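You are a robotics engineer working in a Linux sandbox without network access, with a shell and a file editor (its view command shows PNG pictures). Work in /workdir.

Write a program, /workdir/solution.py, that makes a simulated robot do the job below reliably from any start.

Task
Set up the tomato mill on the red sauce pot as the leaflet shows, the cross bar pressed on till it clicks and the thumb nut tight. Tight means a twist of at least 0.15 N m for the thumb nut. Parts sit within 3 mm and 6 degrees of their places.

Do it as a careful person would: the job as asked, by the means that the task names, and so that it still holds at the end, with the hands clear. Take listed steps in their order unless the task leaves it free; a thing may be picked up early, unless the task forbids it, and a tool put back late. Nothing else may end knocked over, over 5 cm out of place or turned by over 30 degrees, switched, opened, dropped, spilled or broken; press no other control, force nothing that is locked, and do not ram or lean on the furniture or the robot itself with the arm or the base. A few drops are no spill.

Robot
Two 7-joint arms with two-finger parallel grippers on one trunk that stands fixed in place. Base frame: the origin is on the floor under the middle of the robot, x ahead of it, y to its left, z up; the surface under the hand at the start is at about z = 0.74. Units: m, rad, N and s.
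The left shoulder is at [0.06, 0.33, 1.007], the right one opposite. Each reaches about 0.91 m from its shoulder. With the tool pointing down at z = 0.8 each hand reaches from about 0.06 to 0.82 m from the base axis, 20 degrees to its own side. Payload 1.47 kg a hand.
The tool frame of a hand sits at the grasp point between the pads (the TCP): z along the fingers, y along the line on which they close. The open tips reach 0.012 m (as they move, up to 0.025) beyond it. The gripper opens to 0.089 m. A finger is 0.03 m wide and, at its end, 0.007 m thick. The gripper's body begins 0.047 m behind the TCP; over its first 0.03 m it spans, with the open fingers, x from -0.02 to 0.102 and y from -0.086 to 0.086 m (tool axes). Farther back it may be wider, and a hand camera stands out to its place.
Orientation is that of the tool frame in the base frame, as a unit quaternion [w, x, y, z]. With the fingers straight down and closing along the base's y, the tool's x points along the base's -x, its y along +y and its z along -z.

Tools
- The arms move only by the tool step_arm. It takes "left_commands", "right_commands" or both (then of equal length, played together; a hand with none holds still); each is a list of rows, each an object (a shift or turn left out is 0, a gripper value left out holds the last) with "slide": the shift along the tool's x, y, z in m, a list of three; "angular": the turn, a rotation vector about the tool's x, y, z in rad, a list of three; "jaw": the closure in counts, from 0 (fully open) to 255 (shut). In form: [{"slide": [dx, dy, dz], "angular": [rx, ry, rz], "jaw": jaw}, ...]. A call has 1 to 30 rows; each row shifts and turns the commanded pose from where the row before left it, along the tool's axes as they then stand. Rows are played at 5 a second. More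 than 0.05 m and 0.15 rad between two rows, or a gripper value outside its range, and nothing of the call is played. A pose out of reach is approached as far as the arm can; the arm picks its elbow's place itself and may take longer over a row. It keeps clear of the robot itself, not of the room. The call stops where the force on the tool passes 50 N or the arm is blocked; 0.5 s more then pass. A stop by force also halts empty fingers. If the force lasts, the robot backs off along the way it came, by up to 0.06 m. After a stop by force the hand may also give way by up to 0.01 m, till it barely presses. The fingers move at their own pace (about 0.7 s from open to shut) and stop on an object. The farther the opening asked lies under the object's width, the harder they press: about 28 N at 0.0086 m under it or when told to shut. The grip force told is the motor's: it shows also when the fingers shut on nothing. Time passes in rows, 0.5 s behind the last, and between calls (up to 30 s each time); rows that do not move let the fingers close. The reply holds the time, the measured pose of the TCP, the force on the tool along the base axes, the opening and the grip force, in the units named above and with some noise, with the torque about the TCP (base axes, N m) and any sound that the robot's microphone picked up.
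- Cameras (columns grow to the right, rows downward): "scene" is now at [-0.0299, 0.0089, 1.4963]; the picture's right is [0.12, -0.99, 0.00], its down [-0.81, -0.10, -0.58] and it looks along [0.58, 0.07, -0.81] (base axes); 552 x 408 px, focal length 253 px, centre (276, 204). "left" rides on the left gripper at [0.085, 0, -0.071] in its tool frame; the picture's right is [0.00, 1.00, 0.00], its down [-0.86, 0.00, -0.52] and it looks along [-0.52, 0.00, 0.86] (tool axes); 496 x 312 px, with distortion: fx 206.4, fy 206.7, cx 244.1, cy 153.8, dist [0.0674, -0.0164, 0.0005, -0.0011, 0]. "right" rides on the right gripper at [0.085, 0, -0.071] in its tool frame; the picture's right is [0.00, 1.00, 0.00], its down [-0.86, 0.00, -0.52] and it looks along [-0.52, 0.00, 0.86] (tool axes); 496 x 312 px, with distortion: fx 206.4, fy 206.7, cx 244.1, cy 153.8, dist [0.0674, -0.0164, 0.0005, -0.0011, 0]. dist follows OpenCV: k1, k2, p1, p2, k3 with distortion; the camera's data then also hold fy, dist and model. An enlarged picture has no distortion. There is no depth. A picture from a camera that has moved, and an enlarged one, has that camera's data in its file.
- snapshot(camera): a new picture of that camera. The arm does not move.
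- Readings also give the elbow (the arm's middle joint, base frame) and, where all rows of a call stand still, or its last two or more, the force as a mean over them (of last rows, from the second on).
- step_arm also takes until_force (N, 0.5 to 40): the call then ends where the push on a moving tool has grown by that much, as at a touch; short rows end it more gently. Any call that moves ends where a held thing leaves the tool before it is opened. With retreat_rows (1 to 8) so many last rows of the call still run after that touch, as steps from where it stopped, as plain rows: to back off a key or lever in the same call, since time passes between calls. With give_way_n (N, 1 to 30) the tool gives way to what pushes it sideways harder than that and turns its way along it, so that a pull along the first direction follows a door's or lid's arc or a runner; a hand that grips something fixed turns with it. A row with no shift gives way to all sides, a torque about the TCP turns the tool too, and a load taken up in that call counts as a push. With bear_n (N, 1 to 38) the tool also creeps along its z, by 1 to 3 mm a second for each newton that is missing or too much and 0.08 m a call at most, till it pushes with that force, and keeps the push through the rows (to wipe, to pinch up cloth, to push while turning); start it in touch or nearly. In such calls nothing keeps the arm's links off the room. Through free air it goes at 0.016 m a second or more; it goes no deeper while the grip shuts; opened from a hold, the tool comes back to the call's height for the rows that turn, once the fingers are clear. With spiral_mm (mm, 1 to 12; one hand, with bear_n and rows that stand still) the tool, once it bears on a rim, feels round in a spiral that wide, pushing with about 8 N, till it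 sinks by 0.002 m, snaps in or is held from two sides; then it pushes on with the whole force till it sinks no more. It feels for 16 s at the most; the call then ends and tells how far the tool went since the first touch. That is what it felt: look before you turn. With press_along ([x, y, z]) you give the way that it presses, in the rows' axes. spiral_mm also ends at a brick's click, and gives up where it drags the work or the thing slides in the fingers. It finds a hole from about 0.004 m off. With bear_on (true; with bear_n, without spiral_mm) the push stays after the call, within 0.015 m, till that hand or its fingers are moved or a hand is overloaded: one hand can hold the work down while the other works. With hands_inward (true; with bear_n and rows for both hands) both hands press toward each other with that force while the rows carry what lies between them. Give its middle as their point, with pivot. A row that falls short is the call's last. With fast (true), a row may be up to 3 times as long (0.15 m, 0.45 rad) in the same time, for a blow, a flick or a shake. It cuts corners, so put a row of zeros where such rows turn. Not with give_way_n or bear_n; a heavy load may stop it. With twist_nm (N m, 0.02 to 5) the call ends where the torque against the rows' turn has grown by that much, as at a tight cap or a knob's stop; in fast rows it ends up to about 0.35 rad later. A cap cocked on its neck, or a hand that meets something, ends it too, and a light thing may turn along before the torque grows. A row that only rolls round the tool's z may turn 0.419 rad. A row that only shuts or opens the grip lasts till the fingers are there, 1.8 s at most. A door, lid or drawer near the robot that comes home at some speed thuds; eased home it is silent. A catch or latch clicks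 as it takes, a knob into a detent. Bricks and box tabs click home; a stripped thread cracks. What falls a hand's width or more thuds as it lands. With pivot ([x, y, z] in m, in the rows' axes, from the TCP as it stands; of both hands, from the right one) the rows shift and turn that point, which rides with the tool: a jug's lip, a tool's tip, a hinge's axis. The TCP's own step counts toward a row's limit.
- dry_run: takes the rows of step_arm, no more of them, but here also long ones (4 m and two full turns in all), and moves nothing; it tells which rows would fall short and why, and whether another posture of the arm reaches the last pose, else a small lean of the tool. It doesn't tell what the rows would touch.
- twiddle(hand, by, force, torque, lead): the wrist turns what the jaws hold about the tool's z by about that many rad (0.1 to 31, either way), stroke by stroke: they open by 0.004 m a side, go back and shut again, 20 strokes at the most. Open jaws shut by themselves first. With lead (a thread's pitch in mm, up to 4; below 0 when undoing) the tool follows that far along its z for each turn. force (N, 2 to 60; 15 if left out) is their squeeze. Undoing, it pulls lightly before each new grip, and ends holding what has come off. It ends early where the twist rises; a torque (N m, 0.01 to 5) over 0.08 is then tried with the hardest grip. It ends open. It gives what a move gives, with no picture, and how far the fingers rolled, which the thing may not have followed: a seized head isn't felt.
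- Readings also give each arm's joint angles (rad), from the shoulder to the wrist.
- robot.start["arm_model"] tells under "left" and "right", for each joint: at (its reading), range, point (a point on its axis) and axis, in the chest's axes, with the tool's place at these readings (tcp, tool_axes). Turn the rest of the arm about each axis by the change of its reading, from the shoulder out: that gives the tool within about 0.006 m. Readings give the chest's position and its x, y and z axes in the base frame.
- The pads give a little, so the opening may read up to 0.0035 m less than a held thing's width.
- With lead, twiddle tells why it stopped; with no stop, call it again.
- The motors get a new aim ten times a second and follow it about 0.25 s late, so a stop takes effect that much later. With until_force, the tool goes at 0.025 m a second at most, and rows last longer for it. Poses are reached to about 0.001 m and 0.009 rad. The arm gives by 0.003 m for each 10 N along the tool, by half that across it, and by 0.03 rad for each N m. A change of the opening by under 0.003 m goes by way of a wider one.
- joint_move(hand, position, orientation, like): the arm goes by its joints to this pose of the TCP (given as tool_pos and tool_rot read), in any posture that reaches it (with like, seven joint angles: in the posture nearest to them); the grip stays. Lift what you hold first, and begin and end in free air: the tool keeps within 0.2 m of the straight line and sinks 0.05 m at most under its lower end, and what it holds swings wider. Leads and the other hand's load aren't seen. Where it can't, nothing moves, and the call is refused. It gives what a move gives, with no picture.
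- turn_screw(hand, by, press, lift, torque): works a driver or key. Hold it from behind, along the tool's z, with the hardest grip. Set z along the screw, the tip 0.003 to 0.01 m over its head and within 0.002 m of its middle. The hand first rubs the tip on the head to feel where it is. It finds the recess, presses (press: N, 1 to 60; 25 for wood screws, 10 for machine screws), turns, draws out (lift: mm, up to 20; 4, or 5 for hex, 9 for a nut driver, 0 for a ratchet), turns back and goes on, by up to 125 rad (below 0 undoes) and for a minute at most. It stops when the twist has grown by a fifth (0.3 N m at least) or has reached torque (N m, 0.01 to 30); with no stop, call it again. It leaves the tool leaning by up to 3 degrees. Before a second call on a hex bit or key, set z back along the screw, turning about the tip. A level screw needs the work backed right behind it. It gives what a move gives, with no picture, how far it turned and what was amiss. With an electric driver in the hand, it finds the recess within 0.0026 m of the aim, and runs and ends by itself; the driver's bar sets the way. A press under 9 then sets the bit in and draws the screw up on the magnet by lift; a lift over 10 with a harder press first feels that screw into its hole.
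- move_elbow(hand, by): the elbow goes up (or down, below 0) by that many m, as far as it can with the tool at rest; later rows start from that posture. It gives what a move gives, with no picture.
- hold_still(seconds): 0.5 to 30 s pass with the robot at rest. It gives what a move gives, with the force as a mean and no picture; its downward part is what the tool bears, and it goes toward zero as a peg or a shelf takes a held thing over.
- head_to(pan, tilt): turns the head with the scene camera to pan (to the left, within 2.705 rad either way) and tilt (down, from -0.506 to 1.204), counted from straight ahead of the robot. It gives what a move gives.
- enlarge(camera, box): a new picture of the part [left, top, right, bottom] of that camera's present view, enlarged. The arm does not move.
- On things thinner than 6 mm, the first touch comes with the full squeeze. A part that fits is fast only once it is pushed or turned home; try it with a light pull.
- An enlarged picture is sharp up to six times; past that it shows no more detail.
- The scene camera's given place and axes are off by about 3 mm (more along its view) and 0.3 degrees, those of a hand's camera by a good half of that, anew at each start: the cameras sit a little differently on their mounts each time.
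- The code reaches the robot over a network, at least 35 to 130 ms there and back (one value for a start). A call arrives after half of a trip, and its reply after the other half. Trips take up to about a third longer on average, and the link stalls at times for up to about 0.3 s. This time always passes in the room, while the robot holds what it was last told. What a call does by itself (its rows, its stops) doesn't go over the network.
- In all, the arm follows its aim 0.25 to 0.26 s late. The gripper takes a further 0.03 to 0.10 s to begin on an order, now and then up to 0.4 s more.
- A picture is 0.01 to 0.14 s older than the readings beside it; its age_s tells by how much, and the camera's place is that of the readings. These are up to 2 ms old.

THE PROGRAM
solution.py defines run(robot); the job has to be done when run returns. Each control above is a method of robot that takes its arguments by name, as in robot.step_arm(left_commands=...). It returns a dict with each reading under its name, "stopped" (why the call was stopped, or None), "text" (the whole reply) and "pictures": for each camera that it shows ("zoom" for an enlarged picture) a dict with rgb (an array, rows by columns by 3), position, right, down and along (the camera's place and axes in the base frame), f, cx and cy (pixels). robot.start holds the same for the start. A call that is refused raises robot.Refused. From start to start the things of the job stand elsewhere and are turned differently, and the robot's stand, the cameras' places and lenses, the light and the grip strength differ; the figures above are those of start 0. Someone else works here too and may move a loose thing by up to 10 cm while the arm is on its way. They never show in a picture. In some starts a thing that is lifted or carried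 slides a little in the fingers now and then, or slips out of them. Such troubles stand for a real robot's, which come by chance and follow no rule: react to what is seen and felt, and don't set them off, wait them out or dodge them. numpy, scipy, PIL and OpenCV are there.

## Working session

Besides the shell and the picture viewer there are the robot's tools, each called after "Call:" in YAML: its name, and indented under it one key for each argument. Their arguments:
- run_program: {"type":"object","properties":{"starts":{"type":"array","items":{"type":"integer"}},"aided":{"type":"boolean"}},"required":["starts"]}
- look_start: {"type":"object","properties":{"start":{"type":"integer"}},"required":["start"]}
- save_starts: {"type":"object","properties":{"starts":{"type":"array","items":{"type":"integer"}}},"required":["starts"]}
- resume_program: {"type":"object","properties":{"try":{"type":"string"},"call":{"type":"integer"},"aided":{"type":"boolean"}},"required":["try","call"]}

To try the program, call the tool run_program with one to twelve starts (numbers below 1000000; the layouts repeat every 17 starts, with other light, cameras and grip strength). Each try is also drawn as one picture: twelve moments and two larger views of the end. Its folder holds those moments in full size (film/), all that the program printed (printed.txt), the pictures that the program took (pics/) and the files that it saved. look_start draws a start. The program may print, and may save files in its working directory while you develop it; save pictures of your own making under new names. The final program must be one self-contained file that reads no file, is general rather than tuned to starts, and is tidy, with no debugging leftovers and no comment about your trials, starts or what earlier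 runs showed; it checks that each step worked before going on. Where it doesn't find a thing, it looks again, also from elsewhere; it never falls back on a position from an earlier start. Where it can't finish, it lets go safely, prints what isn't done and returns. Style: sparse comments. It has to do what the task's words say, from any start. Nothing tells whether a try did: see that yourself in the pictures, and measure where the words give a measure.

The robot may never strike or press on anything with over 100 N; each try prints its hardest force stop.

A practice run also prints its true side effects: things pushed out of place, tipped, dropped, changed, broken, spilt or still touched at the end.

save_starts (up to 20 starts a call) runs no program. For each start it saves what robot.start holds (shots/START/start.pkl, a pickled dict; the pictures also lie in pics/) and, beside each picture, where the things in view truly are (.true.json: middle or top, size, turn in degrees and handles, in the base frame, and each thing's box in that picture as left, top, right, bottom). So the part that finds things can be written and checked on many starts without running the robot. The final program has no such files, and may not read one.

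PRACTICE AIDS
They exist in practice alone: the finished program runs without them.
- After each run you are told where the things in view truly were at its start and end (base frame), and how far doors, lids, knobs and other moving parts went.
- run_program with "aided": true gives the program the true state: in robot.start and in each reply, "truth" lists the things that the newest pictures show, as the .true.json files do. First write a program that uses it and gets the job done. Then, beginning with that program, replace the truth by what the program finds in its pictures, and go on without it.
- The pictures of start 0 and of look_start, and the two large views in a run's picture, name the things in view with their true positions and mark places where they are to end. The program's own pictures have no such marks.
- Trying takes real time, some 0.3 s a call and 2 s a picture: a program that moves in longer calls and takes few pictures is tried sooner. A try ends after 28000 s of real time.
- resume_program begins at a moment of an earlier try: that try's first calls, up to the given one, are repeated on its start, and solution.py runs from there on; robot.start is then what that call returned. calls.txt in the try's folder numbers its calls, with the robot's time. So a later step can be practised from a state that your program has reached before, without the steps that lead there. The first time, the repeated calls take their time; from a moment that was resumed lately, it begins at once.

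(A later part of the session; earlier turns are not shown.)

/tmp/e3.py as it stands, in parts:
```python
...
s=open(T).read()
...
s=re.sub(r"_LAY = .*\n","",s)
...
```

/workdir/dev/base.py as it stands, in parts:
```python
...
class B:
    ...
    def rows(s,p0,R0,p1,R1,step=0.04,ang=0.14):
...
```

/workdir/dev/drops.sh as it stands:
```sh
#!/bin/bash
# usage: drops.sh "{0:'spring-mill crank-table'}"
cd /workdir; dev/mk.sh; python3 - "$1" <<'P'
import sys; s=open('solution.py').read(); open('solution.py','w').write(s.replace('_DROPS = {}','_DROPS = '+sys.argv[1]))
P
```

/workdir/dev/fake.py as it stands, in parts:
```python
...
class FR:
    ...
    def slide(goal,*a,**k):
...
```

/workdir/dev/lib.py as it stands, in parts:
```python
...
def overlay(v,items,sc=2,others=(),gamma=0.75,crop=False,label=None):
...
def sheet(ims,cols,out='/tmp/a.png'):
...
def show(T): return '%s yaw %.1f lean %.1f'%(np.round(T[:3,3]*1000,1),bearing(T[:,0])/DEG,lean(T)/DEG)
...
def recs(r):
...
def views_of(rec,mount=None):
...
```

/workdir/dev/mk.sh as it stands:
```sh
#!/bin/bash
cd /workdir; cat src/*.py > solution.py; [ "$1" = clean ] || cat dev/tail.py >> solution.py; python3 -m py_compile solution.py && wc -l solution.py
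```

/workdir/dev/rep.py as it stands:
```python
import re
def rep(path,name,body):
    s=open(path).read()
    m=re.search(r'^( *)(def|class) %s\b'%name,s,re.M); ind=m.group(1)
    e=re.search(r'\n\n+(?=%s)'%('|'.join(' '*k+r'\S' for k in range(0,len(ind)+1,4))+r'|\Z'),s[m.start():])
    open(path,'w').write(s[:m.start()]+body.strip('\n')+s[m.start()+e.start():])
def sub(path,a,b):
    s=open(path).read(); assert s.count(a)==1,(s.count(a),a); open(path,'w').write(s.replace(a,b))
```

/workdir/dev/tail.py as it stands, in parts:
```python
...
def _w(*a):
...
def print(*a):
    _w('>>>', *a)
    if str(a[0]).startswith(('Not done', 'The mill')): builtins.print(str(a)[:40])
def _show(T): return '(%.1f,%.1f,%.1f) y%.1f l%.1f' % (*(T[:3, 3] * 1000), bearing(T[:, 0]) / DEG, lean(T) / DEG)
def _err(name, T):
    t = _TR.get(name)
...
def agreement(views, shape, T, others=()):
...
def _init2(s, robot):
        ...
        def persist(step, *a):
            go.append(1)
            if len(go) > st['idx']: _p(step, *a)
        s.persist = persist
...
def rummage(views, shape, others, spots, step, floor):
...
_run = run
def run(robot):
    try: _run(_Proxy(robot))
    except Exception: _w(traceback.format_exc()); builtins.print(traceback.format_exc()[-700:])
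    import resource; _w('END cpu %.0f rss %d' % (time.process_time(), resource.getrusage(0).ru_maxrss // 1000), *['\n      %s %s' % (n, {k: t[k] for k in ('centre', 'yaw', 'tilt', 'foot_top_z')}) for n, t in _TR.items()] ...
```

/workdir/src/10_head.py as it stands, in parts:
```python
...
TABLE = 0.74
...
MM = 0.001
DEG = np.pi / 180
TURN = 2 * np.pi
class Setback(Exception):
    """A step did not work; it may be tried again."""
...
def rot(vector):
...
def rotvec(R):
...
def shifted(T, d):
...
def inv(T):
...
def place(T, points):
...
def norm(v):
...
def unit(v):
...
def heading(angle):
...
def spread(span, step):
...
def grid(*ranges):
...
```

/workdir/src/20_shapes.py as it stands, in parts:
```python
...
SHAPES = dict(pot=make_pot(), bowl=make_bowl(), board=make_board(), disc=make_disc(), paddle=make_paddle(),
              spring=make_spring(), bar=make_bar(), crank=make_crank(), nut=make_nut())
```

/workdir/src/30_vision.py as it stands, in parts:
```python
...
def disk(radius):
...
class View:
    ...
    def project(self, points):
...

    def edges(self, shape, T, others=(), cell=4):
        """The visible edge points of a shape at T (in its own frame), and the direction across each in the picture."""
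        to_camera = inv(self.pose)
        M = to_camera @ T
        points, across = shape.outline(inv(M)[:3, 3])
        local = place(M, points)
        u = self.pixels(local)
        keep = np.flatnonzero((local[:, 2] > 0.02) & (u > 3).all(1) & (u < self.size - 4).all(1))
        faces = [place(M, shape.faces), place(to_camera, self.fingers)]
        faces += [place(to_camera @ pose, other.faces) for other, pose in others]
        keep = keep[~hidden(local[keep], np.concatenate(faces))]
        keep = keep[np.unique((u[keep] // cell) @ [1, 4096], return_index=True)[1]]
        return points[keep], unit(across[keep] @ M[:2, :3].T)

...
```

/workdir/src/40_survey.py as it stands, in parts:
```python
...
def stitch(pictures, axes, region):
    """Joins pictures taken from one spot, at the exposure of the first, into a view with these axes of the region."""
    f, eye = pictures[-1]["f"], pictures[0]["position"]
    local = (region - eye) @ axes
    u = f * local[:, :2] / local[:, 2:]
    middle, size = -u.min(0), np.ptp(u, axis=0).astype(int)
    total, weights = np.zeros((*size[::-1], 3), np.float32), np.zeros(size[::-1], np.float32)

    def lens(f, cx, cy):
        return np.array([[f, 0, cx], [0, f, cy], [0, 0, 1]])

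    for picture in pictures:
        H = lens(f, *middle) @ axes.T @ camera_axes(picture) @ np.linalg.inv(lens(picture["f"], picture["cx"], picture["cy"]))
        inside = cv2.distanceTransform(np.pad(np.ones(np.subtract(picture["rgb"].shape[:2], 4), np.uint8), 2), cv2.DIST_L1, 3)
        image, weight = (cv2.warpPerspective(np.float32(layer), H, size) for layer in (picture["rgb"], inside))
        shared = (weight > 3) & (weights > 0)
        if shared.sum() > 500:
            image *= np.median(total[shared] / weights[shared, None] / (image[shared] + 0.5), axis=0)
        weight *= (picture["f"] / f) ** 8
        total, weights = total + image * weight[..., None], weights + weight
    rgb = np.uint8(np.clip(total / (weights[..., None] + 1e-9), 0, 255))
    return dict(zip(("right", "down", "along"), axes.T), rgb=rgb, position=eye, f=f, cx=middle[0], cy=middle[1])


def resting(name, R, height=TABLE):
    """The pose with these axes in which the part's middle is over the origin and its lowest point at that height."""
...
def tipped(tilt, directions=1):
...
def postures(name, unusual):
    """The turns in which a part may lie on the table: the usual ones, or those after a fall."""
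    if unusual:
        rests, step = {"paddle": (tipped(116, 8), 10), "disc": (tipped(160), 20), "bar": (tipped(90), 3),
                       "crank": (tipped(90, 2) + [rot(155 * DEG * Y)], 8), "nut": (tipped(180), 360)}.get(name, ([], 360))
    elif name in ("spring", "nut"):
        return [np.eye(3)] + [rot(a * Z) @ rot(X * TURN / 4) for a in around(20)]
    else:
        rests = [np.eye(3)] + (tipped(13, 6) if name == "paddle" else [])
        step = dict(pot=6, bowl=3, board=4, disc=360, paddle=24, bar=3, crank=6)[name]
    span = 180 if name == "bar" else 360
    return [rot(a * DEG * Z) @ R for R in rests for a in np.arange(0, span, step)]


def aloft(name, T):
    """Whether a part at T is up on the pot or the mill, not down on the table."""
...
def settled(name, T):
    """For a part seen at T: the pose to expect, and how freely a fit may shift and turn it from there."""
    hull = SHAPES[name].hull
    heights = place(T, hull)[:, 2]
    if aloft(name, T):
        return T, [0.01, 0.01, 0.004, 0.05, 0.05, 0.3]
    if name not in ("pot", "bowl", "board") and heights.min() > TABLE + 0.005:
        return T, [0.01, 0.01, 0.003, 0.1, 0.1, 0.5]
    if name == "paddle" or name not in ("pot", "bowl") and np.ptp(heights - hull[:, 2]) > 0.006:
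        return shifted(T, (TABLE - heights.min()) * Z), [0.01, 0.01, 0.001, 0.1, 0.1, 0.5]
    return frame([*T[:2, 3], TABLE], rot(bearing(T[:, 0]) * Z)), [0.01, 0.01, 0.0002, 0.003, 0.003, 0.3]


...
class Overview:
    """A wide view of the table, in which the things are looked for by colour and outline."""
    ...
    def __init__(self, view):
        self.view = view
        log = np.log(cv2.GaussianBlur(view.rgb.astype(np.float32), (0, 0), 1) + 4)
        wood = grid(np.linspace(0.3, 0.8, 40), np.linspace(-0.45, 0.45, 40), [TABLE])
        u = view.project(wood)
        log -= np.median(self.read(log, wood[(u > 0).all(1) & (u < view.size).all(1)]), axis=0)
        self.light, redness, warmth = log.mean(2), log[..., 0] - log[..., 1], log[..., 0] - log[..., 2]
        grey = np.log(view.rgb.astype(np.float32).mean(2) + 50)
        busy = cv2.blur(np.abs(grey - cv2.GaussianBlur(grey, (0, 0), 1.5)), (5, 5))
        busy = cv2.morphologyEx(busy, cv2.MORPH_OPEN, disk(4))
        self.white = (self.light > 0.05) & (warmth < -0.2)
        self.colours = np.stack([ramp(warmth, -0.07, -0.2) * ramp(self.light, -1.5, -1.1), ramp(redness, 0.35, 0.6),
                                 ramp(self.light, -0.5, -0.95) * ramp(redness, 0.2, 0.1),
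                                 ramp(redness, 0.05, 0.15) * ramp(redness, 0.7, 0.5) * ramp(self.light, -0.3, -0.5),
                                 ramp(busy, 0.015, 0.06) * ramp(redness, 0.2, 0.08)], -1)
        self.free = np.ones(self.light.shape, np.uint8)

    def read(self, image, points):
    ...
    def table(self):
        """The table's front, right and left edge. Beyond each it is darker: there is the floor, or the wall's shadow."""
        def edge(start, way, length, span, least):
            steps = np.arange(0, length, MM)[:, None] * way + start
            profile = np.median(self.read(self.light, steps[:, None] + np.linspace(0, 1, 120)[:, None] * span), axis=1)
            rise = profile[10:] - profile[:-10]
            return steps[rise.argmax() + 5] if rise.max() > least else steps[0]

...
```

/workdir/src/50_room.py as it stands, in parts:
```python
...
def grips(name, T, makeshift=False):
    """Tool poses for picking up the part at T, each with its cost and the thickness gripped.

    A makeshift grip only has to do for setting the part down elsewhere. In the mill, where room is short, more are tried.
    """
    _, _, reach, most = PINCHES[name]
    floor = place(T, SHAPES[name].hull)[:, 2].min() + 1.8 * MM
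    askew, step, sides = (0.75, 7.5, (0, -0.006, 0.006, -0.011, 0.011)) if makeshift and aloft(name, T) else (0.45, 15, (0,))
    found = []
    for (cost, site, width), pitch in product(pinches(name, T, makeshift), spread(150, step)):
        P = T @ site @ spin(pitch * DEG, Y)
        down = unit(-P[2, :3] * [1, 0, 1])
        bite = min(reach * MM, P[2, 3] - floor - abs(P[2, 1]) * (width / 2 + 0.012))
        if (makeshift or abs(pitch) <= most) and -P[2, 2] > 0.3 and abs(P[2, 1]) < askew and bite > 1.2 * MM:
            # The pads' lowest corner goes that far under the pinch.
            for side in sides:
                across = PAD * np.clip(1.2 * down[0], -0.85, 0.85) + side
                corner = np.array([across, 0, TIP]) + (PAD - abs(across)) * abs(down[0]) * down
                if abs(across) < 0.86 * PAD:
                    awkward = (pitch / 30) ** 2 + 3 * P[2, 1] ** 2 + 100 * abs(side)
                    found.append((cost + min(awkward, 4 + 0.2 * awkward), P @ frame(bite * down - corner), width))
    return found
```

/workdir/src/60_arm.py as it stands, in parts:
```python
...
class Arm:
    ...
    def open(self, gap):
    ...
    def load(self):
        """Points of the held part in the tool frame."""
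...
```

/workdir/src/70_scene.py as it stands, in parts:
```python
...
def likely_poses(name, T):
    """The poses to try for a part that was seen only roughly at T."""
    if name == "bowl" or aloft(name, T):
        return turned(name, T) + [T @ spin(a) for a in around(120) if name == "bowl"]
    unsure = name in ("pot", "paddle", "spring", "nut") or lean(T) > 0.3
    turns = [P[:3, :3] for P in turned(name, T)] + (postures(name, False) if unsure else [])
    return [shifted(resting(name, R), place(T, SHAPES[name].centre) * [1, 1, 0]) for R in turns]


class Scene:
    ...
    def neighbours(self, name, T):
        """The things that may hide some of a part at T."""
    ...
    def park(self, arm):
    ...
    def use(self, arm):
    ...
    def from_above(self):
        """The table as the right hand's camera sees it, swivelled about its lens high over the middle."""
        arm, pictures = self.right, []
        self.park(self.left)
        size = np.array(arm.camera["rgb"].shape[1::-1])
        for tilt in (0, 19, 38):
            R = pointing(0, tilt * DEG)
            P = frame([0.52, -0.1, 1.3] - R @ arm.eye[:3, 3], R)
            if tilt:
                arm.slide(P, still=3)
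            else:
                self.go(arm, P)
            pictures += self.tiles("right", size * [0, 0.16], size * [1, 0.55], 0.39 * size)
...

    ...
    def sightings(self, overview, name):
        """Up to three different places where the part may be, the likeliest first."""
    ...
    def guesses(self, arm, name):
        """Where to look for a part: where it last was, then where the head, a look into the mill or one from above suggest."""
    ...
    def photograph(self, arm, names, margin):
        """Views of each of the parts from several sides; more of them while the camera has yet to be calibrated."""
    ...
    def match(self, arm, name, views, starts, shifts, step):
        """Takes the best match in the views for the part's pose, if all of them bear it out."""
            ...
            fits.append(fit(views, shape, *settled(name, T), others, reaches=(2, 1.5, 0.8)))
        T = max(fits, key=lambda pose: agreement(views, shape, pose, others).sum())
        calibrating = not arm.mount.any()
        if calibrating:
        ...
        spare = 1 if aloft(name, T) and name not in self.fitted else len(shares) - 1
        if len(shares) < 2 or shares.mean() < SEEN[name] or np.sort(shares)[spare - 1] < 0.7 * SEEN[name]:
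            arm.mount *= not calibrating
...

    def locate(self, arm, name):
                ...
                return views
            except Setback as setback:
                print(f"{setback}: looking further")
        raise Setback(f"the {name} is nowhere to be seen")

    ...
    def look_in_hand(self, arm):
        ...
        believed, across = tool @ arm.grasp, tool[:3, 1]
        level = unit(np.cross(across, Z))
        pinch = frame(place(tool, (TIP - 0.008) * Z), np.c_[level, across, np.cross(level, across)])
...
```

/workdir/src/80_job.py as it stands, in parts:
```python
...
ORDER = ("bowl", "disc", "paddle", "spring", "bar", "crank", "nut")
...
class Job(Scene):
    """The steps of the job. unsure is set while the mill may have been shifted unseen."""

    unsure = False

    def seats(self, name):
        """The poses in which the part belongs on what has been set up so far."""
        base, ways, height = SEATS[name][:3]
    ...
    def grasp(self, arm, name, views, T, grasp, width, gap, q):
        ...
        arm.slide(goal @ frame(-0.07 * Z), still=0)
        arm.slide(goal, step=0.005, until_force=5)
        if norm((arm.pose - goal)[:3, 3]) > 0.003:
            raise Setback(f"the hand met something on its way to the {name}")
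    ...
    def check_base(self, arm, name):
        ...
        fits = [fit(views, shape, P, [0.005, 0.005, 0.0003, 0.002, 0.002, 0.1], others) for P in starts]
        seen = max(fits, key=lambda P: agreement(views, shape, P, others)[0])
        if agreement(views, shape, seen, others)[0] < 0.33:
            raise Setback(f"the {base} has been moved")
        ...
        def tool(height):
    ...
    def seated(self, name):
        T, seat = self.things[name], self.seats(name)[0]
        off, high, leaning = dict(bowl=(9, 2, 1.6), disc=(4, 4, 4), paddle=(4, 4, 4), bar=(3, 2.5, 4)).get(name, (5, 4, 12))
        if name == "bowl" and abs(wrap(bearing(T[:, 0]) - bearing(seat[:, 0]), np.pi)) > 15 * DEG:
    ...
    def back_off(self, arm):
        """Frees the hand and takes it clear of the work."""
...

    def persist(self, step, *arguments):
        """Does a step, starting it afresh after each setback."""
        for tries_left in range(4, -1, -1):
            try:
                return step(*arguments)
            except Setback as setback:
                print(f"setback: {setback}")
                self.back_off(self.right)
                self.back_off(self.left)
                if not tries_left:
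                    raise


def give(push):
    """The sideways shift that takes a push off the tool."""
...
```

View /tmp/a.png

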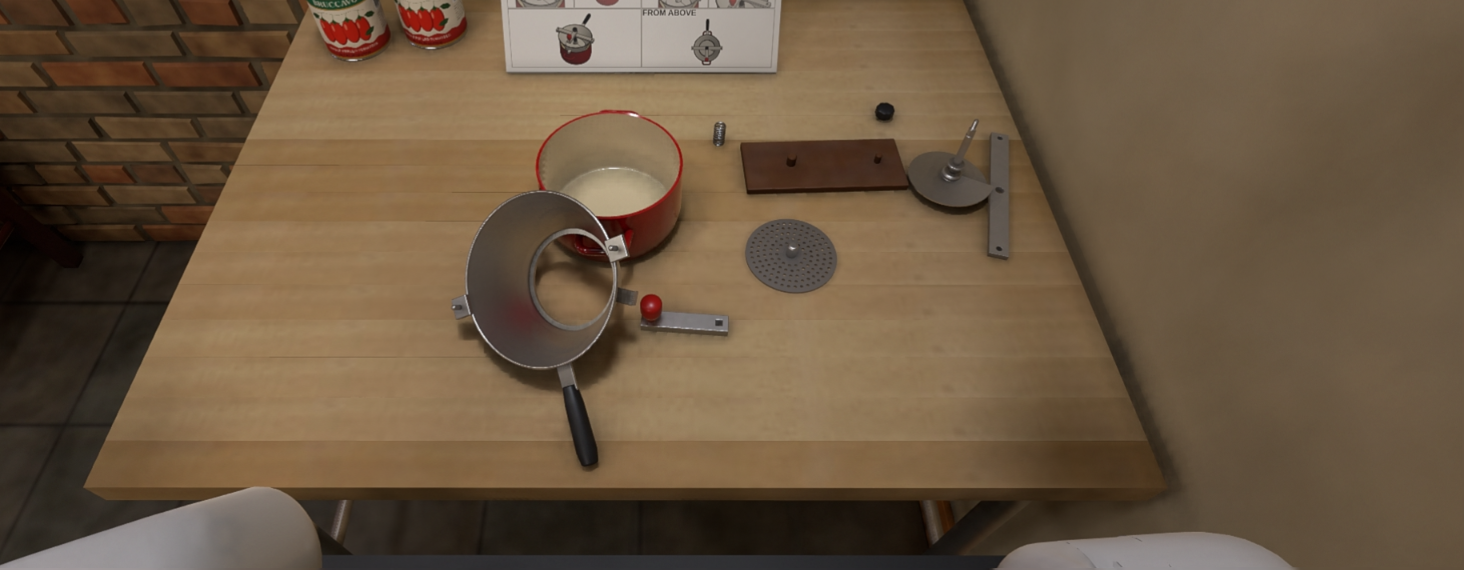

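```bash
cd /workdir; cp -r src /tmp/src_bak3; cat > /tmp/e.py <<'E'
exec(open('dev/rep.py').read())
S='src/40_survey.py'; C='src/70_scene.py'; J='src/80_job.py'; R='src/50_room.py'
sub(S,'''        rests, step = {"paddle": (tipped(116, 8), 10), "disc": (tipped(160), 20), "bar": (tipped(90), 3),
                       "crank": (tipped(90, 2) + [rot(155 * DEG * Y)], 8), "nut": (tipped(180), 360)}.get(name, ([], 360))
''','''        keeled = [rot(tilt * DEG * heading(TURN / 4 + side * a)) for tilt, a in ((40, 0.82), (65, 2.27), (83, 1.07)) for side in (1, -1)]
        rests, step = dict(bowl=(keeled, 4), paddle=(tipped(116, 8), 10), disc=(tipped(160), 20), bar=(tipped(90), 3),
                           crank=(tipped(90, 2) + [rot(155 * DEG * Y)], 8), nut=(tipped(180), 360)).get(name, ([], 360))
''')
sub(S,'''name not in ("pot", "bowl") and np.ptp(heights - hull[:, 2]) > 0.006:''','''np.ptp(heights - hull[:, 2]) > dict(pot=1, bowl=0.06).get(name, 0.006):''')
sub(S,'''        self.free = np.ones(self.light.shape, np.uint8)
''','''        self.free = cv2.erode(view.rgb.any(2).astype(np.uint8), disk(2))
''')
sub(S,'''* span), axis=1)
''','''* span), axis=1).clip(-0.8)
''')
sub(S,'''rgb = np.uint8(np.clip(total / (weights[..., None] + 1e-9), 0, 255))''','''rgb = np.uint8(np.clip(total / (weights[..., None] + 1e-9), weights[..., None] > 0, 255))''')
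sub(R,'''floor = place(T, SHAPES[name].hull)[:, 2].min() + 1.8 * MM''','''floor = place(T, SHAPES[name].hull)[:, 2].min().clip(TABLE) + 1.8 * MM''')
sub(C,'for tilt in (0, 19, 38):','for tilt in (0, 24, 48):')
sub(C,'level = unit(np.cross(across, Z))','level = unit(np.cross(across, Z + 0.01 * tool[:3, 0]))')
sub(C,'''        T = max(fits, key=lambda pose: agreement(views, shape, pose, others).sum())
''','''        bias = 0.015 * (name == "bowl")
        T = max(fits, key=lambda P: (agreement(views, shape, P, others) - bias * norm(rotvec(P @ inv(starts[0])))).sum())
''')
sub(J,'''        seen = max(fits, key=lambda P: agreement(views, shape, P, others)[0])
''','''        seen = max(fits, key=lambda P: agreement(views, shape, P, others)[0] + 0.025 * (P is fits[0]))
''')
sub(J,'''        arm.slide(goal, step=0.005, until_force=5)
        if norm''','''        if not arm.slide(goal, step=0.005, until_force=5):
            arm.slide(shifted(goal, MM * Z), step=0.002, until_force=5)
        if norm''')
sub(J,'bar=(3, 2.5, 4))','bar=(3, 2.5, 8))')
E
python3 /tmp/e.py; python3 dev/sm.py 037_start205 | grep -v -E 'NONE|looking further' | tail -32; grep -n "SURVEY" -A9 runs/037_start205/log.txt | cut -c1-120
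```

```text
491 MATCH#54 nut FAIL [0.34 0.06] (270.3,-129.2,751.9) y89.0 l81.5 ERR(-349.3,-28.3,0.0) dy0.0 tilt0 cpu0 
500 SIGHT#55 nut ['(270.3,-168.6,753.0) y178.8 l90.1ERR(-358.5,-58.0,-0.0) dy0.0 tilt0', '(270.9,-120.9,752.9) y-179.6 l89.8ERR(-358.2,-10.3,-0.0) dy0.0 tilt0', '(27
515 MATCH#56 nut FAIL [0.3  0.26] (267.6,-145.5,769.3) y-89.3 l90.7 ERR(-371.0,-44.6,16.2) dy0.0 tilt0 cpu0 
525 MATCH#57 nut FAIL [0.23 0.2 ] (268.6,-141.6,766.6) y87.8 l87.3 ERR(-350.9,-41.0,14.0) dy0.0 tilt0 cpu0 
531 MATCH#58 nut FAIL [0.18 0.17] (236.0,-240.6,752.8) y49.9 l88.9 ERR(-385.6,-145.8,-0.0) dy0.0 tilt0 cpu1 
543 RUMMAGE#59 nut 6794 [0.32 0.31] (602.6,42.7,835.9) y61.3 l157.0 ERR(-22.8,144.6,74.7) dy0.0 tilt0 cpu22
576 RUMMAGE#60 nut 729 [0.28 0.46 0.54] (604.8,43.4,847.1) y-111.4 l178.5 ERR(-24.3,144.2,87.9) dy0.0 tilt0 cpu18
576 MATCH#61 nut ok [0.29 0.46 0.53] (604.8,43.4,847.1) y68.2 l178.4 ERR(-24.4,144.2,87.9) dy0.0 tilt0 cpu1 [-0.3 -0.7 -0.1  0.2 -0.1  0.3]
576 -- rake nut call 385
576 >>> setback: the nut lies where the hand cannot get at it
608 SIGHT#62 nut ['(270.2,-119.8,752.9) y179.5 l89.9ERR(-358.7,-9.2,0.0) dy0.0 tilt0', '(268.6,-147.8,752.9) y6.3 l89.8ERR(-359.4,-56.3,-0.0) dy0.0 tilt0', '(260.6,-
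618 MATCH#63 nut FAIL [0.13 0.39] (269.6,-96.5,769.3) y-3.6 l90.2 ERR(-360.0,-5.1,16.3) dy0.0 tilt0 cpu0 
628 MATCH#64 nut ok [0.46 0.25] (261.9,-155.5,768.3) y87.5 l84.8 ERR(-357.6,-54.9,16.0) dy0.0 tilt0 cpu1 
631 GRASP#65 nut the nut has been moved [0.46 0.25 0.04] (262.1,-155.3,767.7) y87.5 l83.9 ERR(-357.4,-54.7,15.5) dy0.0 tilt0 gap 39.5
631 >>> setback: the nut has been moved
643 MATCH#66 nut FAIL [0.1  0.41] (282.8,-153.0,756.7) y-89.8 l80.1 ERR(-355.6,-52.1,5.0) dy0.0 tilt0 cpu1 
654 SIGHT#67 nut ['(261.2,-105.1,752.9) y90.7 l89.9ERR(-358.3,-3.9,-0.0) dy0.0 tilt0', '(269.9,-148.4,752.9) y-0.3 l89.8ERR(-359.1,-56.9,-0.0) dy0.0 tilt0', '(275.5,
664 MATCH#68 nut FAIL [0.37 0.19] (259.7,-111.2,770.7) y89.6 l88.4 ERR(-359.7,-10.3,18.0) dy0.0 tilt0 cpu1 
675 MATCH#69 nut FAIL [0.44 0.21] (262.3,-157.6,758.5) y86.2 l87.5 ERR(-357.2,-57.2,5.8) dy0.0 tilt0 cpu1 
684 MATCH#70 nut FAIL [0.32 0.1 ] (269.4,-41.0,752.0) y89.7 l82.6 ERR(-350.1,59.9,-0.0) dy0.0 tilt0 cpu1 
698 RUMMAGE#71 nut 6794 [0.24 0.08 0.23] (669.2,47.0,926.4) y-75.2 l97.3 ERR(49.7,148.6,171.7) dy0.0 tilt0 cpu21
731 RUMMAGE#72 nut 729 [0.69 0.66 0.64] (686.8,42.6,918.9) y-141.1 l14.2 ERR(60.2,143.8,177.0) dy0.0 tilt0 cpu20
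731 MATCH#73 nut ok [0.66 0.67 0.66] (687.0,42.6,918.8) y-145.4 l13.9 ERR(60.3,143.8,176.9) dy0.0 tilt0 cpu1 [-0.3 -0.7 -0.1  0.2 -0.1  0.3]
760 GRASP#74 nut ok [0.69 0.66 0.72 0.6 ] (687.1,42.6,918.6) y-144.3 l13.4 ERR(60.3,143.8,176.8) dy0.0 tilt0 gap 25.6
766 >>> setback: the nut is stuck
776 RUMMAGE#75 nut 729 [0.59 0.46 0.58] (701.4,41.3,922.4) y179.6 l5.3 ERR(72.8,143.1,181.6) dy0.0 tilt0 cpu18
776 MATCH#76 nut ok [0.61 0.43 0.6 ] (701.4,41.2,922.5) y179.0 l6.4 ERR(72.8,143.1,181.6) dy0.0 tilt0 cpu1 [-0.3 -0.7 -0.1  0.2 -0.1  0.3]
806 GRASP#77 nut ok [0.59 0.47 0.58 0.54] (701.3,41.1,922.4) y179.9 l5.9 ERR(72.8,143.0,181.6) dy0.0 tilt0 gap 25.1
812 >>> setback: the nut is stuck
812 >>> Not done: fit the nut, tighten the nut, centre the mill
814 END cpu 236 rss 283 
   inserts bow:14 dis:12 pad:17 spr:39 bar:27 cra:19
8:15 SURVEY [ 0.195 -0.48   0.549] cpu25 
9-      pot (664.3,73.6,740.1) y-1.7 l0.1 ERR(0.3,-1.5,-0.0) dy-0.7 tilt0 
10-      bowl (616.9,327.8,740.0) y87.3 l0.1 ERR(0.7,-1.2,0.1) dy0.3 tilt0 
11-      board (766.0,-165.1,740.0) y-89.8 l0.0  
12-      disc (421.0,-63.1,740.0) y-12.8 l0.0 ERR(-1.0,-0.1,-0.0) dy0.0 tilt0 
13-      paddle (572.2,-416.1,739.9) y-93.3 l0.8 ERR(-0.1,-2.5,-0.2) dy0.7 tilt0 
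14-      bar (577.7,-362.9,740.0) y153.9 l0.0 ERR(-0.3,-1.9,-0.0) dy-0.1 tilt0 
15-      crank (601.9,-191.9,740.0) y-1.5 l0.0 ERR(-0.1,-0.7,-0.0) dy-0.5 tilt0 
16-      nut (270.3,-170.8,753.0) y-178.7 l90.3 ERR(-358.9,-60.3,-0.0) dy0.0 tilt0 
17-      spring (762.7,-276.7,740.0) y0.3 l0.0 ERR(4.8,-4.7,-12.2) dy0.0 tilt0
```

```bash
cd /workdir; cat > /tmp/t.py <<'E'
exec(open('/workdir/dev/lib.py').read())
sh=SHAPES['nut']; rows=[]
for r in sorted(glob.glob('/workdir/runs/03[4567]_*/rec.pkl')):
    run=r.split('/')[-2]
    for i,rec in enumerate(recs(run)):
        if rec['kind']!='match' or rec['name']!='nut' or 'nut' not in rec['truth']: continue
        T=rec['T']; err=norm(place(T,sh.centre)-np.array(rec['truth']['nut']['centre']))
        vs=views_of(rec); s=agreement(vs,sh,T).mean()
        if s<0.3: continue
        c=[]
        for v in vs:
            u=np.clip(v.project(place(T,sh.cloud))+.5,0,v.size-1).astype(int); c.append(np.median(v.rgb[u[:,1],u[:,0]].max(1))/np.median(v.rgb.max(2)))
        rows.append((err>0.006,round(float(np.median(c)),2),run,i,round(s,2),np.round(c,2).tolist(),int(T[2,3]*1000)))
t=[r for r in rows if not r[0]]; print(len(t),sorted(r[1] for r in t))
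for r in sorted(t)[-4:]+[r for r in rows if r[0]]: print(r)
E
python3 /tmp/t.py
```

```text
28 [0.24, 0.25, 0.25, 0.26, 0.27, 0.28, 0.3, 0.32, 0.32, 0.32, 0.33, 0.34, 0.35, 0.37, 0.38, 0.4, 0.4, 0.41, 0.41, 0.41, 0.42, 0.43, 0.44, 0.48, 0.48, 0.49, 0.5, 0.51]
(np.False_, 0.48, '037_start215', 77, np.float64(0.65), [0.41, 0.55], 924)
(np.False_, 0.49, '037_start209', 70, np.float64(0.63), [0.49, 0.5], 918)
(np.False_, 0.5, '037_start210', 93, np.float64(0.63), [0.53, 0.47], 918)
(np.False_, 0.51, '037_start212', 68, np.float64(0.7), [0.48, 0.54], 919)
(np.True_, 0.94, '037_start205', 52, np.float64(0.36), [0.93, 0.95], 765)
(np.True_, 0.8, '037_start205', 61, np.float64(0.38), [0.46, 0.83, 0.8], 847)
(np.True_, 0.94, '037_start205', 64, np.float64(0.35), [0.92, 0.96], 768)
(np.True_, 0.94, '037_start205', 69, np.float64(0.32), [0.92, 0.95], 758)
(np.True_, 1.18, '037_start205', 73, np.float64(0.37), [1.87, 1.18, 1.01], 918)
(np.True_, 0.87, '037_start205', 76, np.float64(0.46), [0.87, 1.05, 0.55], 922)
```

```bash
cd /workdir; cat > /tmp/t.py <<'E'
import json,glob
for k in range(17):
    f=sorted(glob.glob('/workdir/shots/%d/pics/*scene*.true.json'%k))[0]; d=json.load(open(f)); d=d if isinstance(d,list) else d.get('things',d)
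    print(k,[(t['name'].split()[-1][:3],t['centre'][2],t['tilt']) for t in d if t['name'].split()[-1] in('nut','spring','paddle','crank','disc')])
E
python3 /tmp/t.py
```

```text
0 [('dis', 0.751, 0), ('pad', 0.8, 0), ('spr', 0.757, 0), ('cra', 0.765, 0), ('nut', 0.75, 0)]
1 [('dis', 0.751, 0), ('pad', 0.8, 0), ('spr', 0.769, 0), ('cra', 0.765, 0), ('nut', 0.75, 0)]
2 [('dis', 0.751, 0), ('pad', 0.8, 0), ('spr', 0.757, 0), ('cra', 0.765, 0), ('nut', 0.75, 0)]
3 [('dis', 0.751, 0), ('pad', 0.8, 0), ('spr', 0.757, 0), ('cra', 0.765, 0), ('nut', 0.75, 0)]
4 [('dis', 0.751, 0), ('pad', 0.801, 6), ('spr', 0.757, 0), ('cra', 0.765, 0), ('nut', 0.75, 0)]
5 [('dis', 0.751, 0), ('pad', 0.801, 8), ('spr', 0.757, 0), ('cra', 0.765, 0), ('nut', 0.75, 0)]
6 [('dis', 0.751, 0), ('pad', 0.8, 0), ('spr', 0.757, 0), ('cra', 0.765, 0), ('nut', 0.75, 0)]
7 [('dis', 0.751, 0), ('pad', 0.801, 8), ('spr', 0.757, 0), ('cra', 0.765, 0), ('nut', 0.75, 0)]
8 [('dis', 0.751, 0), ('pad', 0.8, 0), ('spr', 0.748, 90), ('cra', 0.765, 0), ('nut', 0.75, 0)]
9 [('dis', 0.751, 0), ('pad', 0.8, 0), ('spr', 0.757, 0), ('cra', 0.765, 0), ('nut', 0.75, 0)]
10 [('dis', 0.751, 0), ('pad', 0.801, 17), ('spr', 0.757, 0), ('cra', 0.765, 0), ('nut', 0.75, 0)]
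11 [('dis', 0.751, 0), ('pad', 0.8, 0), ('spr', 0.748, 90), ('cra', 0.765, 0), ('nut', 0.75, 0)]
12 [('dis', 0.751, 0), ('pad', 0.801, 17), ('spr', 0.748, 90), ('cra', 0.765, 0), ('nut', 0.75, 0)]
13 [('dis', 0.751, 0), ('pad', 0.8, 0), ('spr', 0.769, 0), ('cra', 0.765, 0), ('nut', 0.75, 0)]
14 [('dis', 0.751, 0), ('pad', 0.812, 1), ('spr', 0.757, 0), ('cra', 0.765, 0), ('nut', 0.75, 0)]
15 [('dis', 0.751, 0), ('pad', 0.801, 8), ('spr', 0.769, 0), ('cra', 0.765, 0), ('nut', 0.75, 0)]
16 [('dis', 0.751, 0), ('pad', 0.801, 3), ('spr', 0.765, 0), ('cra', 0.765, 0), ('nut', 0.75, 0)]
```

```bash
cd /workdir; cat > /tmp/e.py <<'E'
exec(open('dev/rep.py').read())
S='src/40_survey.py'; C='src/70_scene.py'; J='src/80_job.py'; V='src/30_vision.py'
rep(C,'locate','''
    def examine(self, arm, name):
        """Measures a part whose pose is roughly known; gives the close views of it."""
        shape, guess = SHAPES[name], self.things[name]
        span = 0.03 if shape.radius < 0.03 else 0.021
        starts = likely_poses(name, guess)
        shifts = grid(spread(span, 0.003), spread(span, 0.003), [0] if name == "pot" else [0, 0.004, 0.008, 0.012])
        views = self.photograph(arm, [name], 0.02 if aloft(name, guess) else span + 0.006)[name]
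        if aloft(name, guess) and name not in self.fitted:
            others, step = self.neighbours(name, guess), np.clip(shape.radius / 10, 0.003, 0.006)
            spots = place(guess, shape.centre) + grid(*[spread(4 * step, step)] * 3)
            starts, shifts = [guess] + rummage(views, shape, others, spots, step, self.floor)[:3], np.zeros((1, 3))
        self.match(arm, name, views, starts, shifts, 0.003)
        return views

    def locate(self, arm, name):
        """Finds a part that lies about; gives the close views of it. One that turns out to lie aside is looked at anew."""
        for guess in self.guesses(arm, name):
            self.use(arm)
            self.things[name] = guess
            try:
                views = self.examine(arm, name)
                aside = norm(place(self.things[name] - guess, SHAPES[name].centre)) > 0.014
                return self.examine(arm, name) if aside and not aloft(name, guess) else views
            except Setback as setback:
                print(f"{setback}: looking further")
        raise Setback(f"the {name} is nowhere to be seen")
''')
sub(C,'''    return [shifted(resting(name, R), place(T, SHAPES[name].centre) * [1, 1, 0]) for R in turns]
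''','''    middles = place(T, SHAPES[name].centre + np.outer(spread(0.08 * (name == "bar"), 0.04), X))
    return [shifted(resting(name, R), middle * [1, 1, 0]) for R in turns for middle in middles]
''')
sub(C,'''        if len(shares) < 2 or shares.mean()''','''        pale = name == "nut" and np.median([view.shade(place(T, shape.cloud)) for view in views]) > 0.72
        if pale or len(shares) < 2 or shares.mean()''')
sub(V,'''    def edges(self, shape, T''','''    def shade(self, points):
        """How bright the picture is at the points, against the whole of it."""
        column, row = self.project(points).clip(0, self.size - 1).astype(int).T
        return np.median(self.rgb[row, column].max(1)) / (np.median(self.rgb.max(2)) + 1)

    def edges(self, shape, T''')
rep(J,'persist','''
    def persist(self, step, *arguments):
        """Does a step, starting it afresh after each setback; tells whether it got done."""
        for _ in range(5):
            try:
                step(*arguments)
                return True
            except self.mishaps as mishap:
                print(f"setback: {mishap}")
            for arm in (self.right, self.left):
                with suppress(*self.mishaps):
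                    self.back_off(arm)
        return False
''')
sub(J,'''        except Setback as setback:
            print(f"setback: {setback}")
            if arm.held:''','''        except self.mishaps as mishap:
            print(f"setback: {mishap}")
            if arm.held:''')
sub(J,'''    """The steps of the job. unsure is set while the mill may have been shifted unseen."""

    unsure = False
''','''    """The steps of the job. unsure is set while the mill may have been shifted unseen."""

    def __init__(self, robot):
        super().__init__(robot)
        self.unsure, self.mishaps = False, (Setback, robot.Refused, ValueError, LookupError)
''')
open('src/90_run.py','w').write('''def run(robot):
    job = Job(robot)
    steps = [("look over the table", job.survey)] + [(f"fit the {name}", job.install, name) for name in ORDER]
    steps += [("tighten the nut", job.tighten), ("centre the mill", job.centre)]
    while steps and job.persist(*steps[0][1:]):
        steps.pop(0)
    for arm in (job.left, job.right):
        with suppress(*job.mishaps):
            job.park(arm)
    print("Not done: " + ", ".join(step[0] for step in steps) if steps else "The mill is set up.")
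''')
T='dev/tail.py'
sub(T,'''    _w('>>>', *a)
''','''    _w('>>>', *a)
    import sys
    if sys.exc_info()[0] not in (None, Setback): _w('Error', traceback.format_exc()[-900:])
''')
sub(T,"if len(go) > st['idx']: _p(step, *a)","return _p(step, *a) if len(go) > st['idx'] else True")
E
python3 /tmp/e.py; dev/mk.sh; cat dev/t_survey.py; cat dev/t_fall.py | head -30; ls runs | tail -15
```

```text
2067 solution.py
exec(open('/workdir/dev/lib.py').read())
ims=[]
for k in map(int,sys.argv[1:]):
    s=survey_data(k); v=View(stitch([s['full']]+s['tiles'],camera_axes(s['full']),grid((0.15,0.9),(-0.68,0.55),(TABLE,TABLE+0.12)))); o=Overview(v); TR=tdict(s['truth']); c=o.leaflet()
    tb=o.table(); out='L%d %s'%(k,np.round(tb,3))
    if c is not None: o.claim(c[None])
    others=[]
    for n in o.SPOTS:
        t=time.time(); F=o.search(n,tb,others); S=SHAPES[n]
        if not F: out+=' | %s NONE'%n; continue
        sc,T=F[0]; m=place(T,S.centre); sec=max([f[0] for f in F if norm(place(f[1],S.centre)-m)>0.04]+[0])
        e=norm((m-TR[n]['centre'])[:2])*1000 if n in TR else 0
        dy=wrap(bearing(T[:,0])-bearing(from_truth(TR[n])[:,0]),np.pi if n in('pot','bar') else TURN)/DEG if n in('pot','bowl','paddle','bar','crank') else 0
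        if n in ('pot',) or e>15: out+=' | %s %.2f/%.2f e%.0f y%.0f t%.0f/%d %.0fs'%(n[:3],sc,sec,e,dy,lean(T)/DEG,TR[n]['tilt'] if n in TR else 0,time.time()-t)
        others.append((S,T))
        if n=='bowl': cn=o.cans(tb); o.claim(np.hstack([cn+d for d in (0.015*Y,-0.015*Y)]))
        if n not in ('board','bar'): o.claim(place(T,S.faces))
    print(out,'',flush=True)
# usage: t_fall.py seed cases layouts : plans for parts fallen into the mill
exec(open('/workdir/dev/fake.py').read())
rng=np.random.default_rng(int(sys.argv[1]))
CASES=dict(sprT=('spring',rot(np.pi/2*X),0.052),sprR=('spring',rot(np.pi/2*Y),0.036),nutW=('nut',np.eye(3),0.047),nutM=('nut',np.eye(3),0.033),nutS=('nut',rot(np.pi/2*X),0.045),nutU=('nut',rot(np.pi*X),0.04),crank=('crank',None,0.04),paddle=('paddle',None,0.02),disc=('disc',None,0.02),bar=('bar',None,0.045))
for k in map(int,sys.argv[3:]):
  for c in sys.argv[2].split(','):
    n,R0,rad=CASES[c]; j=setup(k); j.bring_pot(); S=SHAPES[n]
    for m in ORDER[:ORDER.index(n)]:
        st=j.seats(m); j.things[m]=st[rng.integers(len(st)//(2 if m=='spring' else 1))]; j.fitted.append(m)
    ob=j.obstacles(n); foot=j.things['bowl'][:3,3]; best=None
    low=Obstacles(j.wall,np.vstack([place(j.things[m],SHAPES[m].hull) for m in j.fitted]))
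    def depth(T):
        h=place(T,S.hull[::3])-foot; r=norm(h[:,:2]); out=(r>0.0606+np.clip(h[:,2]-.013,0,1)*.537)&(h[:,2]<.077)&(r<.1)
        return low.gaps(h+foot).min()<0.0016 or out.any() or (h[:,2][r<.1]<0.006).any()
    az=rng.uniform(0,TURN)
    for it in range(1 if R0 is not None else 150):
        R=rot(az*Z)@R0 if R0 is not None else Rotation.random(random_state=rng).as_matrix() if n in('crank','bar') else rot(rng.uniform(.35,.7)*heading(rng.uniform(0,TURN)))@rot(rng.uniform(0,TURN)*Z)
        p=foot+rad*heading(az)*(1 if R0 is not None else rng.uniform(.5,1.3))
        for z in np.arange(0.012,0.13,0.001 if R0 is not None else 0.003):
            T=frame(p+z*Z-R@S.centre,R)
            if not depth(T):
                if best is None or z<best[0]: best=z,T
                break
    T=j.things[n]=best[1]; out='L%d %s az%.0f z%.0f'%(k,c,wrap(az-bearing(j.things['bowl'][:,0]))/DEG,best[0]*1000); t=time.time()
    def grasp(arm,name,views,T,G,w,gap,q):
        global out; arm.swing(T@inv(G),q); arm.held,arm.grasp,arm.width=name,G,w; arm.readings['right_finger_gap']=w; out+=' | l%.0f tilt%.0f w%.0f'%(lean(T)/DEG,np.arccos(min(1,-arm.pose[2,2]))/DEG,w*1000)
        if aloft(name,T): out+=' way %s'%np.round(j.way_out(arm,name)*1000)
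    j.grasp=grasp; j.look_in_hand=lambda a:None
    def pd(arm,d):
        global out; arm.shift(-d*Z); out+='>%.0f'%(np.arccos(min(1,-arm.pose[2,2]))/DEG); j.release(arm,.07); out+='(l%.0f)'%(lean(j.things[n])/DEG)
032_start63
032_start67
032_start68
037_start204
037_start205
037_start206
037_start207
037_start208
037_start209
037_start210
037_start211
037_start212
037_start213
037_start215
037_start49
```

```bash
cd /workdir; cat > /tmp/t.py <<'E'
exec(open('/workdir/dev/lib.py').read())
class S(Scene):
    def __init__(s,rec): s.things=dict(rec['things']); s.table=rec['table']; s.backdrop=rec['backdrop']; s.fitted=[]
ims=[]
for run,idx in (('037_start207',(8,12)),('037_start205',(55,62))):
  R=recs(run)
  for i in idx:
    rec=R[i]; o=Overview(views_of(rec)[0]); s=S(rec); t=time.time(); s.table=o.table(); F=s.sightings(o,rec['name']); print(run,i,np.round(s.table,3),rec['name'],[show(T) for T in F],rec['truth'][rec['name']]['centre'],'%.0fs'%(time.time()-t))
    if i in (8,55): ims.append(overlay(o.view,[(SHAPES[rec['name']],T) for T in F[:1]],0.55))
sheet(ims,1)
E
rm -f /tmp/a.png; export OMP_NUM_THREADS=1 OPENBLAS_NUM_THREADS=1; python3 /tmp/t.py & python3 dev/t_survey.py 0 1 2 3 4 5 6 7 8 9 10 11 12 13 14 15 16; wait
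```

```text
L0 [ 0.182 -0.484  0.642] | pot 0.39/0.08 e4 y-1 t0/0 1s | spr 0.48/0.08 e19 y0 t89/0 1s 
L1 [ 0.29  -0.475  0.649] | pot 0.44/0.14 e10 y-1 t0/0 1s | spr 0.40/0.11 e25 y0 t0/0 0s 
L2 [ 0.227 -0.474  0.641] | pot 0.46/0.06 e6 y-11 t0/0 1s 
037_start207 8 [ 0.228 -0.528  0.595] bowl ['[462.2  95.8 783.4] yaw -162.1 lean 41.0'] [0.391, 0.1, 0.797] 24s
037_start207 12 [ 0.23  -0.528  0.538] bowl [] [0.391, 0.1, 0.797] 15s
037_start205 55 [ 0.28  -0.476  0.545] nut ['[621.8 -95.5 753. ] yaw 54.0 lean 90.4', '[652.1 -29.7 753. ] yaw 12.2 lean 90.2'] [0.629, -0.101, 0.75] 1s
037_start205 62 [ 0.276 -0.475  0.546] nut ['[580.1 -30.8 753. ] yaw -21.9 lean 90.2', '[621.7 -98.1 752.9] yaw 76.0 lean 90.0'] [0.629, -0.101, 0.75] 1s
L3 [ 0.229 -0.528  0.598] | pot 0.42/0.08 e3 y-1 t0/0 1s 
L4 [ 0.184 -0.536  0.596] | pot 0.32/0.07 e8 y-13 t0/0 1s 
L5 [ 0.226 -0.478  0.639] | pot 0.46/0.08 e5 y-1 t0/0 1s 
L6 [ 0.174 -0.581  0.541] | pot 0.54/0.08 e3 y0 t0/0 1s 
L7 [ 0.23  -0.532  0.595] | pot 0.37/0.09 e2 y-0 t0/0 1s 
L8 [ 0.178 -0.474  0.64 ] | pot 0.42/0.07 e4 y-6 t0/0 1s 
L9 [ 0.283 -0.684  0.441] | pot 0.38/0.11 e4 y-0 t0/0 1s 
L10 [ 0.181 -0.583  0.54 ] | pot 0.44/0.06 e4 y1 t0/0 1s | spr 0.46/0.07 e16 y0 t91/0 1s 
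L11 [ 0.227 -0.526  0.591] | pot 0.58/0.06 e2 y0 t0/0 1s 
L12 [ 0.282 -0.48   0.638] | pot 0.55/0.12 e4 y-7 t0/0 1s 
L13 [ 0.177 -0.578  0.535] | pot 0.71/0.08 e7 y-0 t0/0 1s 
L14 [ 0.178 -0.479  0.641] | pot 0.62/0.08 e1 y0 t0/0 1s 
L15 [ 0.182 -0.578  0.542] | pot 0.53/0.05 e2 y-0 t0/0 1s | spr 0.38/0.05 e15 y0 t0/0 0s 
L16 [ 0.18  -0.535  0.585] | pot 0.68/0.07 e5 y-0 t0/0 1s 
```

View /tmp/a.png

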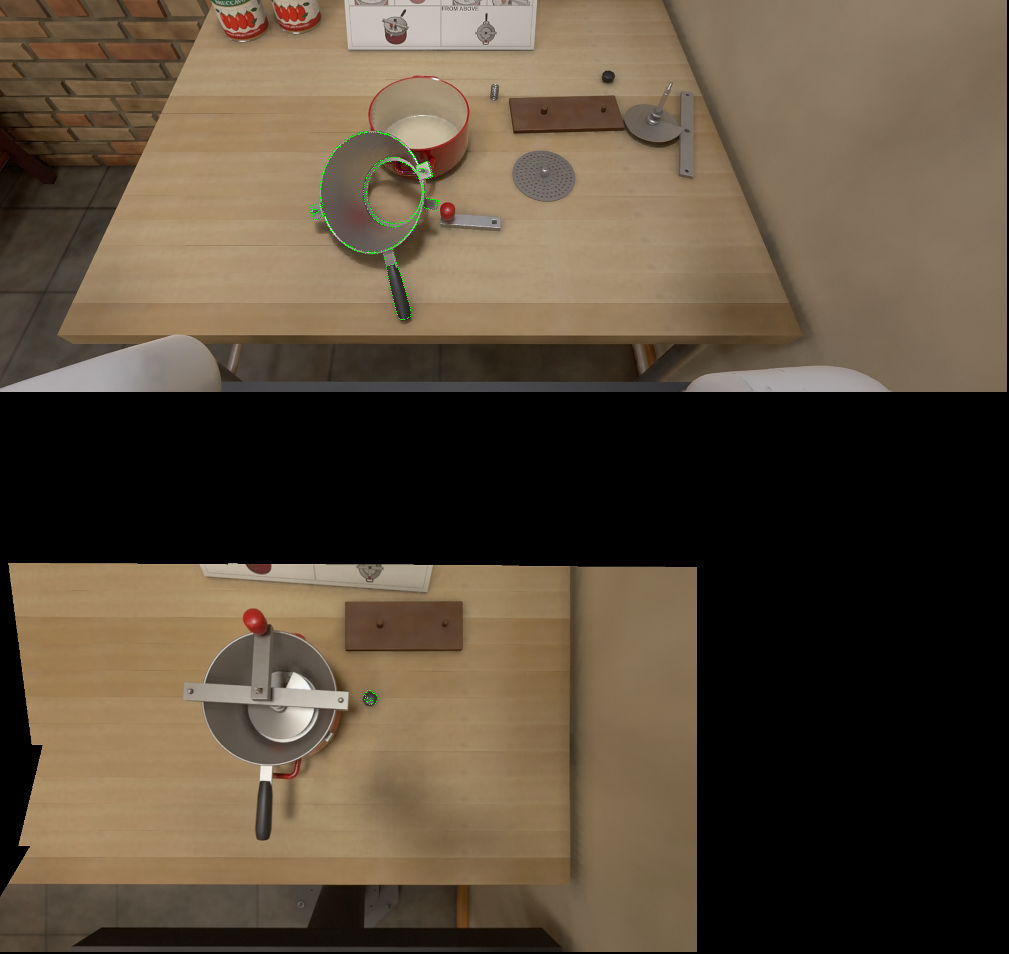

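```bash
cd /workdir; dev/drops.sh "{221:'bowl-mill',223:'above',225:'flip'}"
```

```text
2067 solution.py
```

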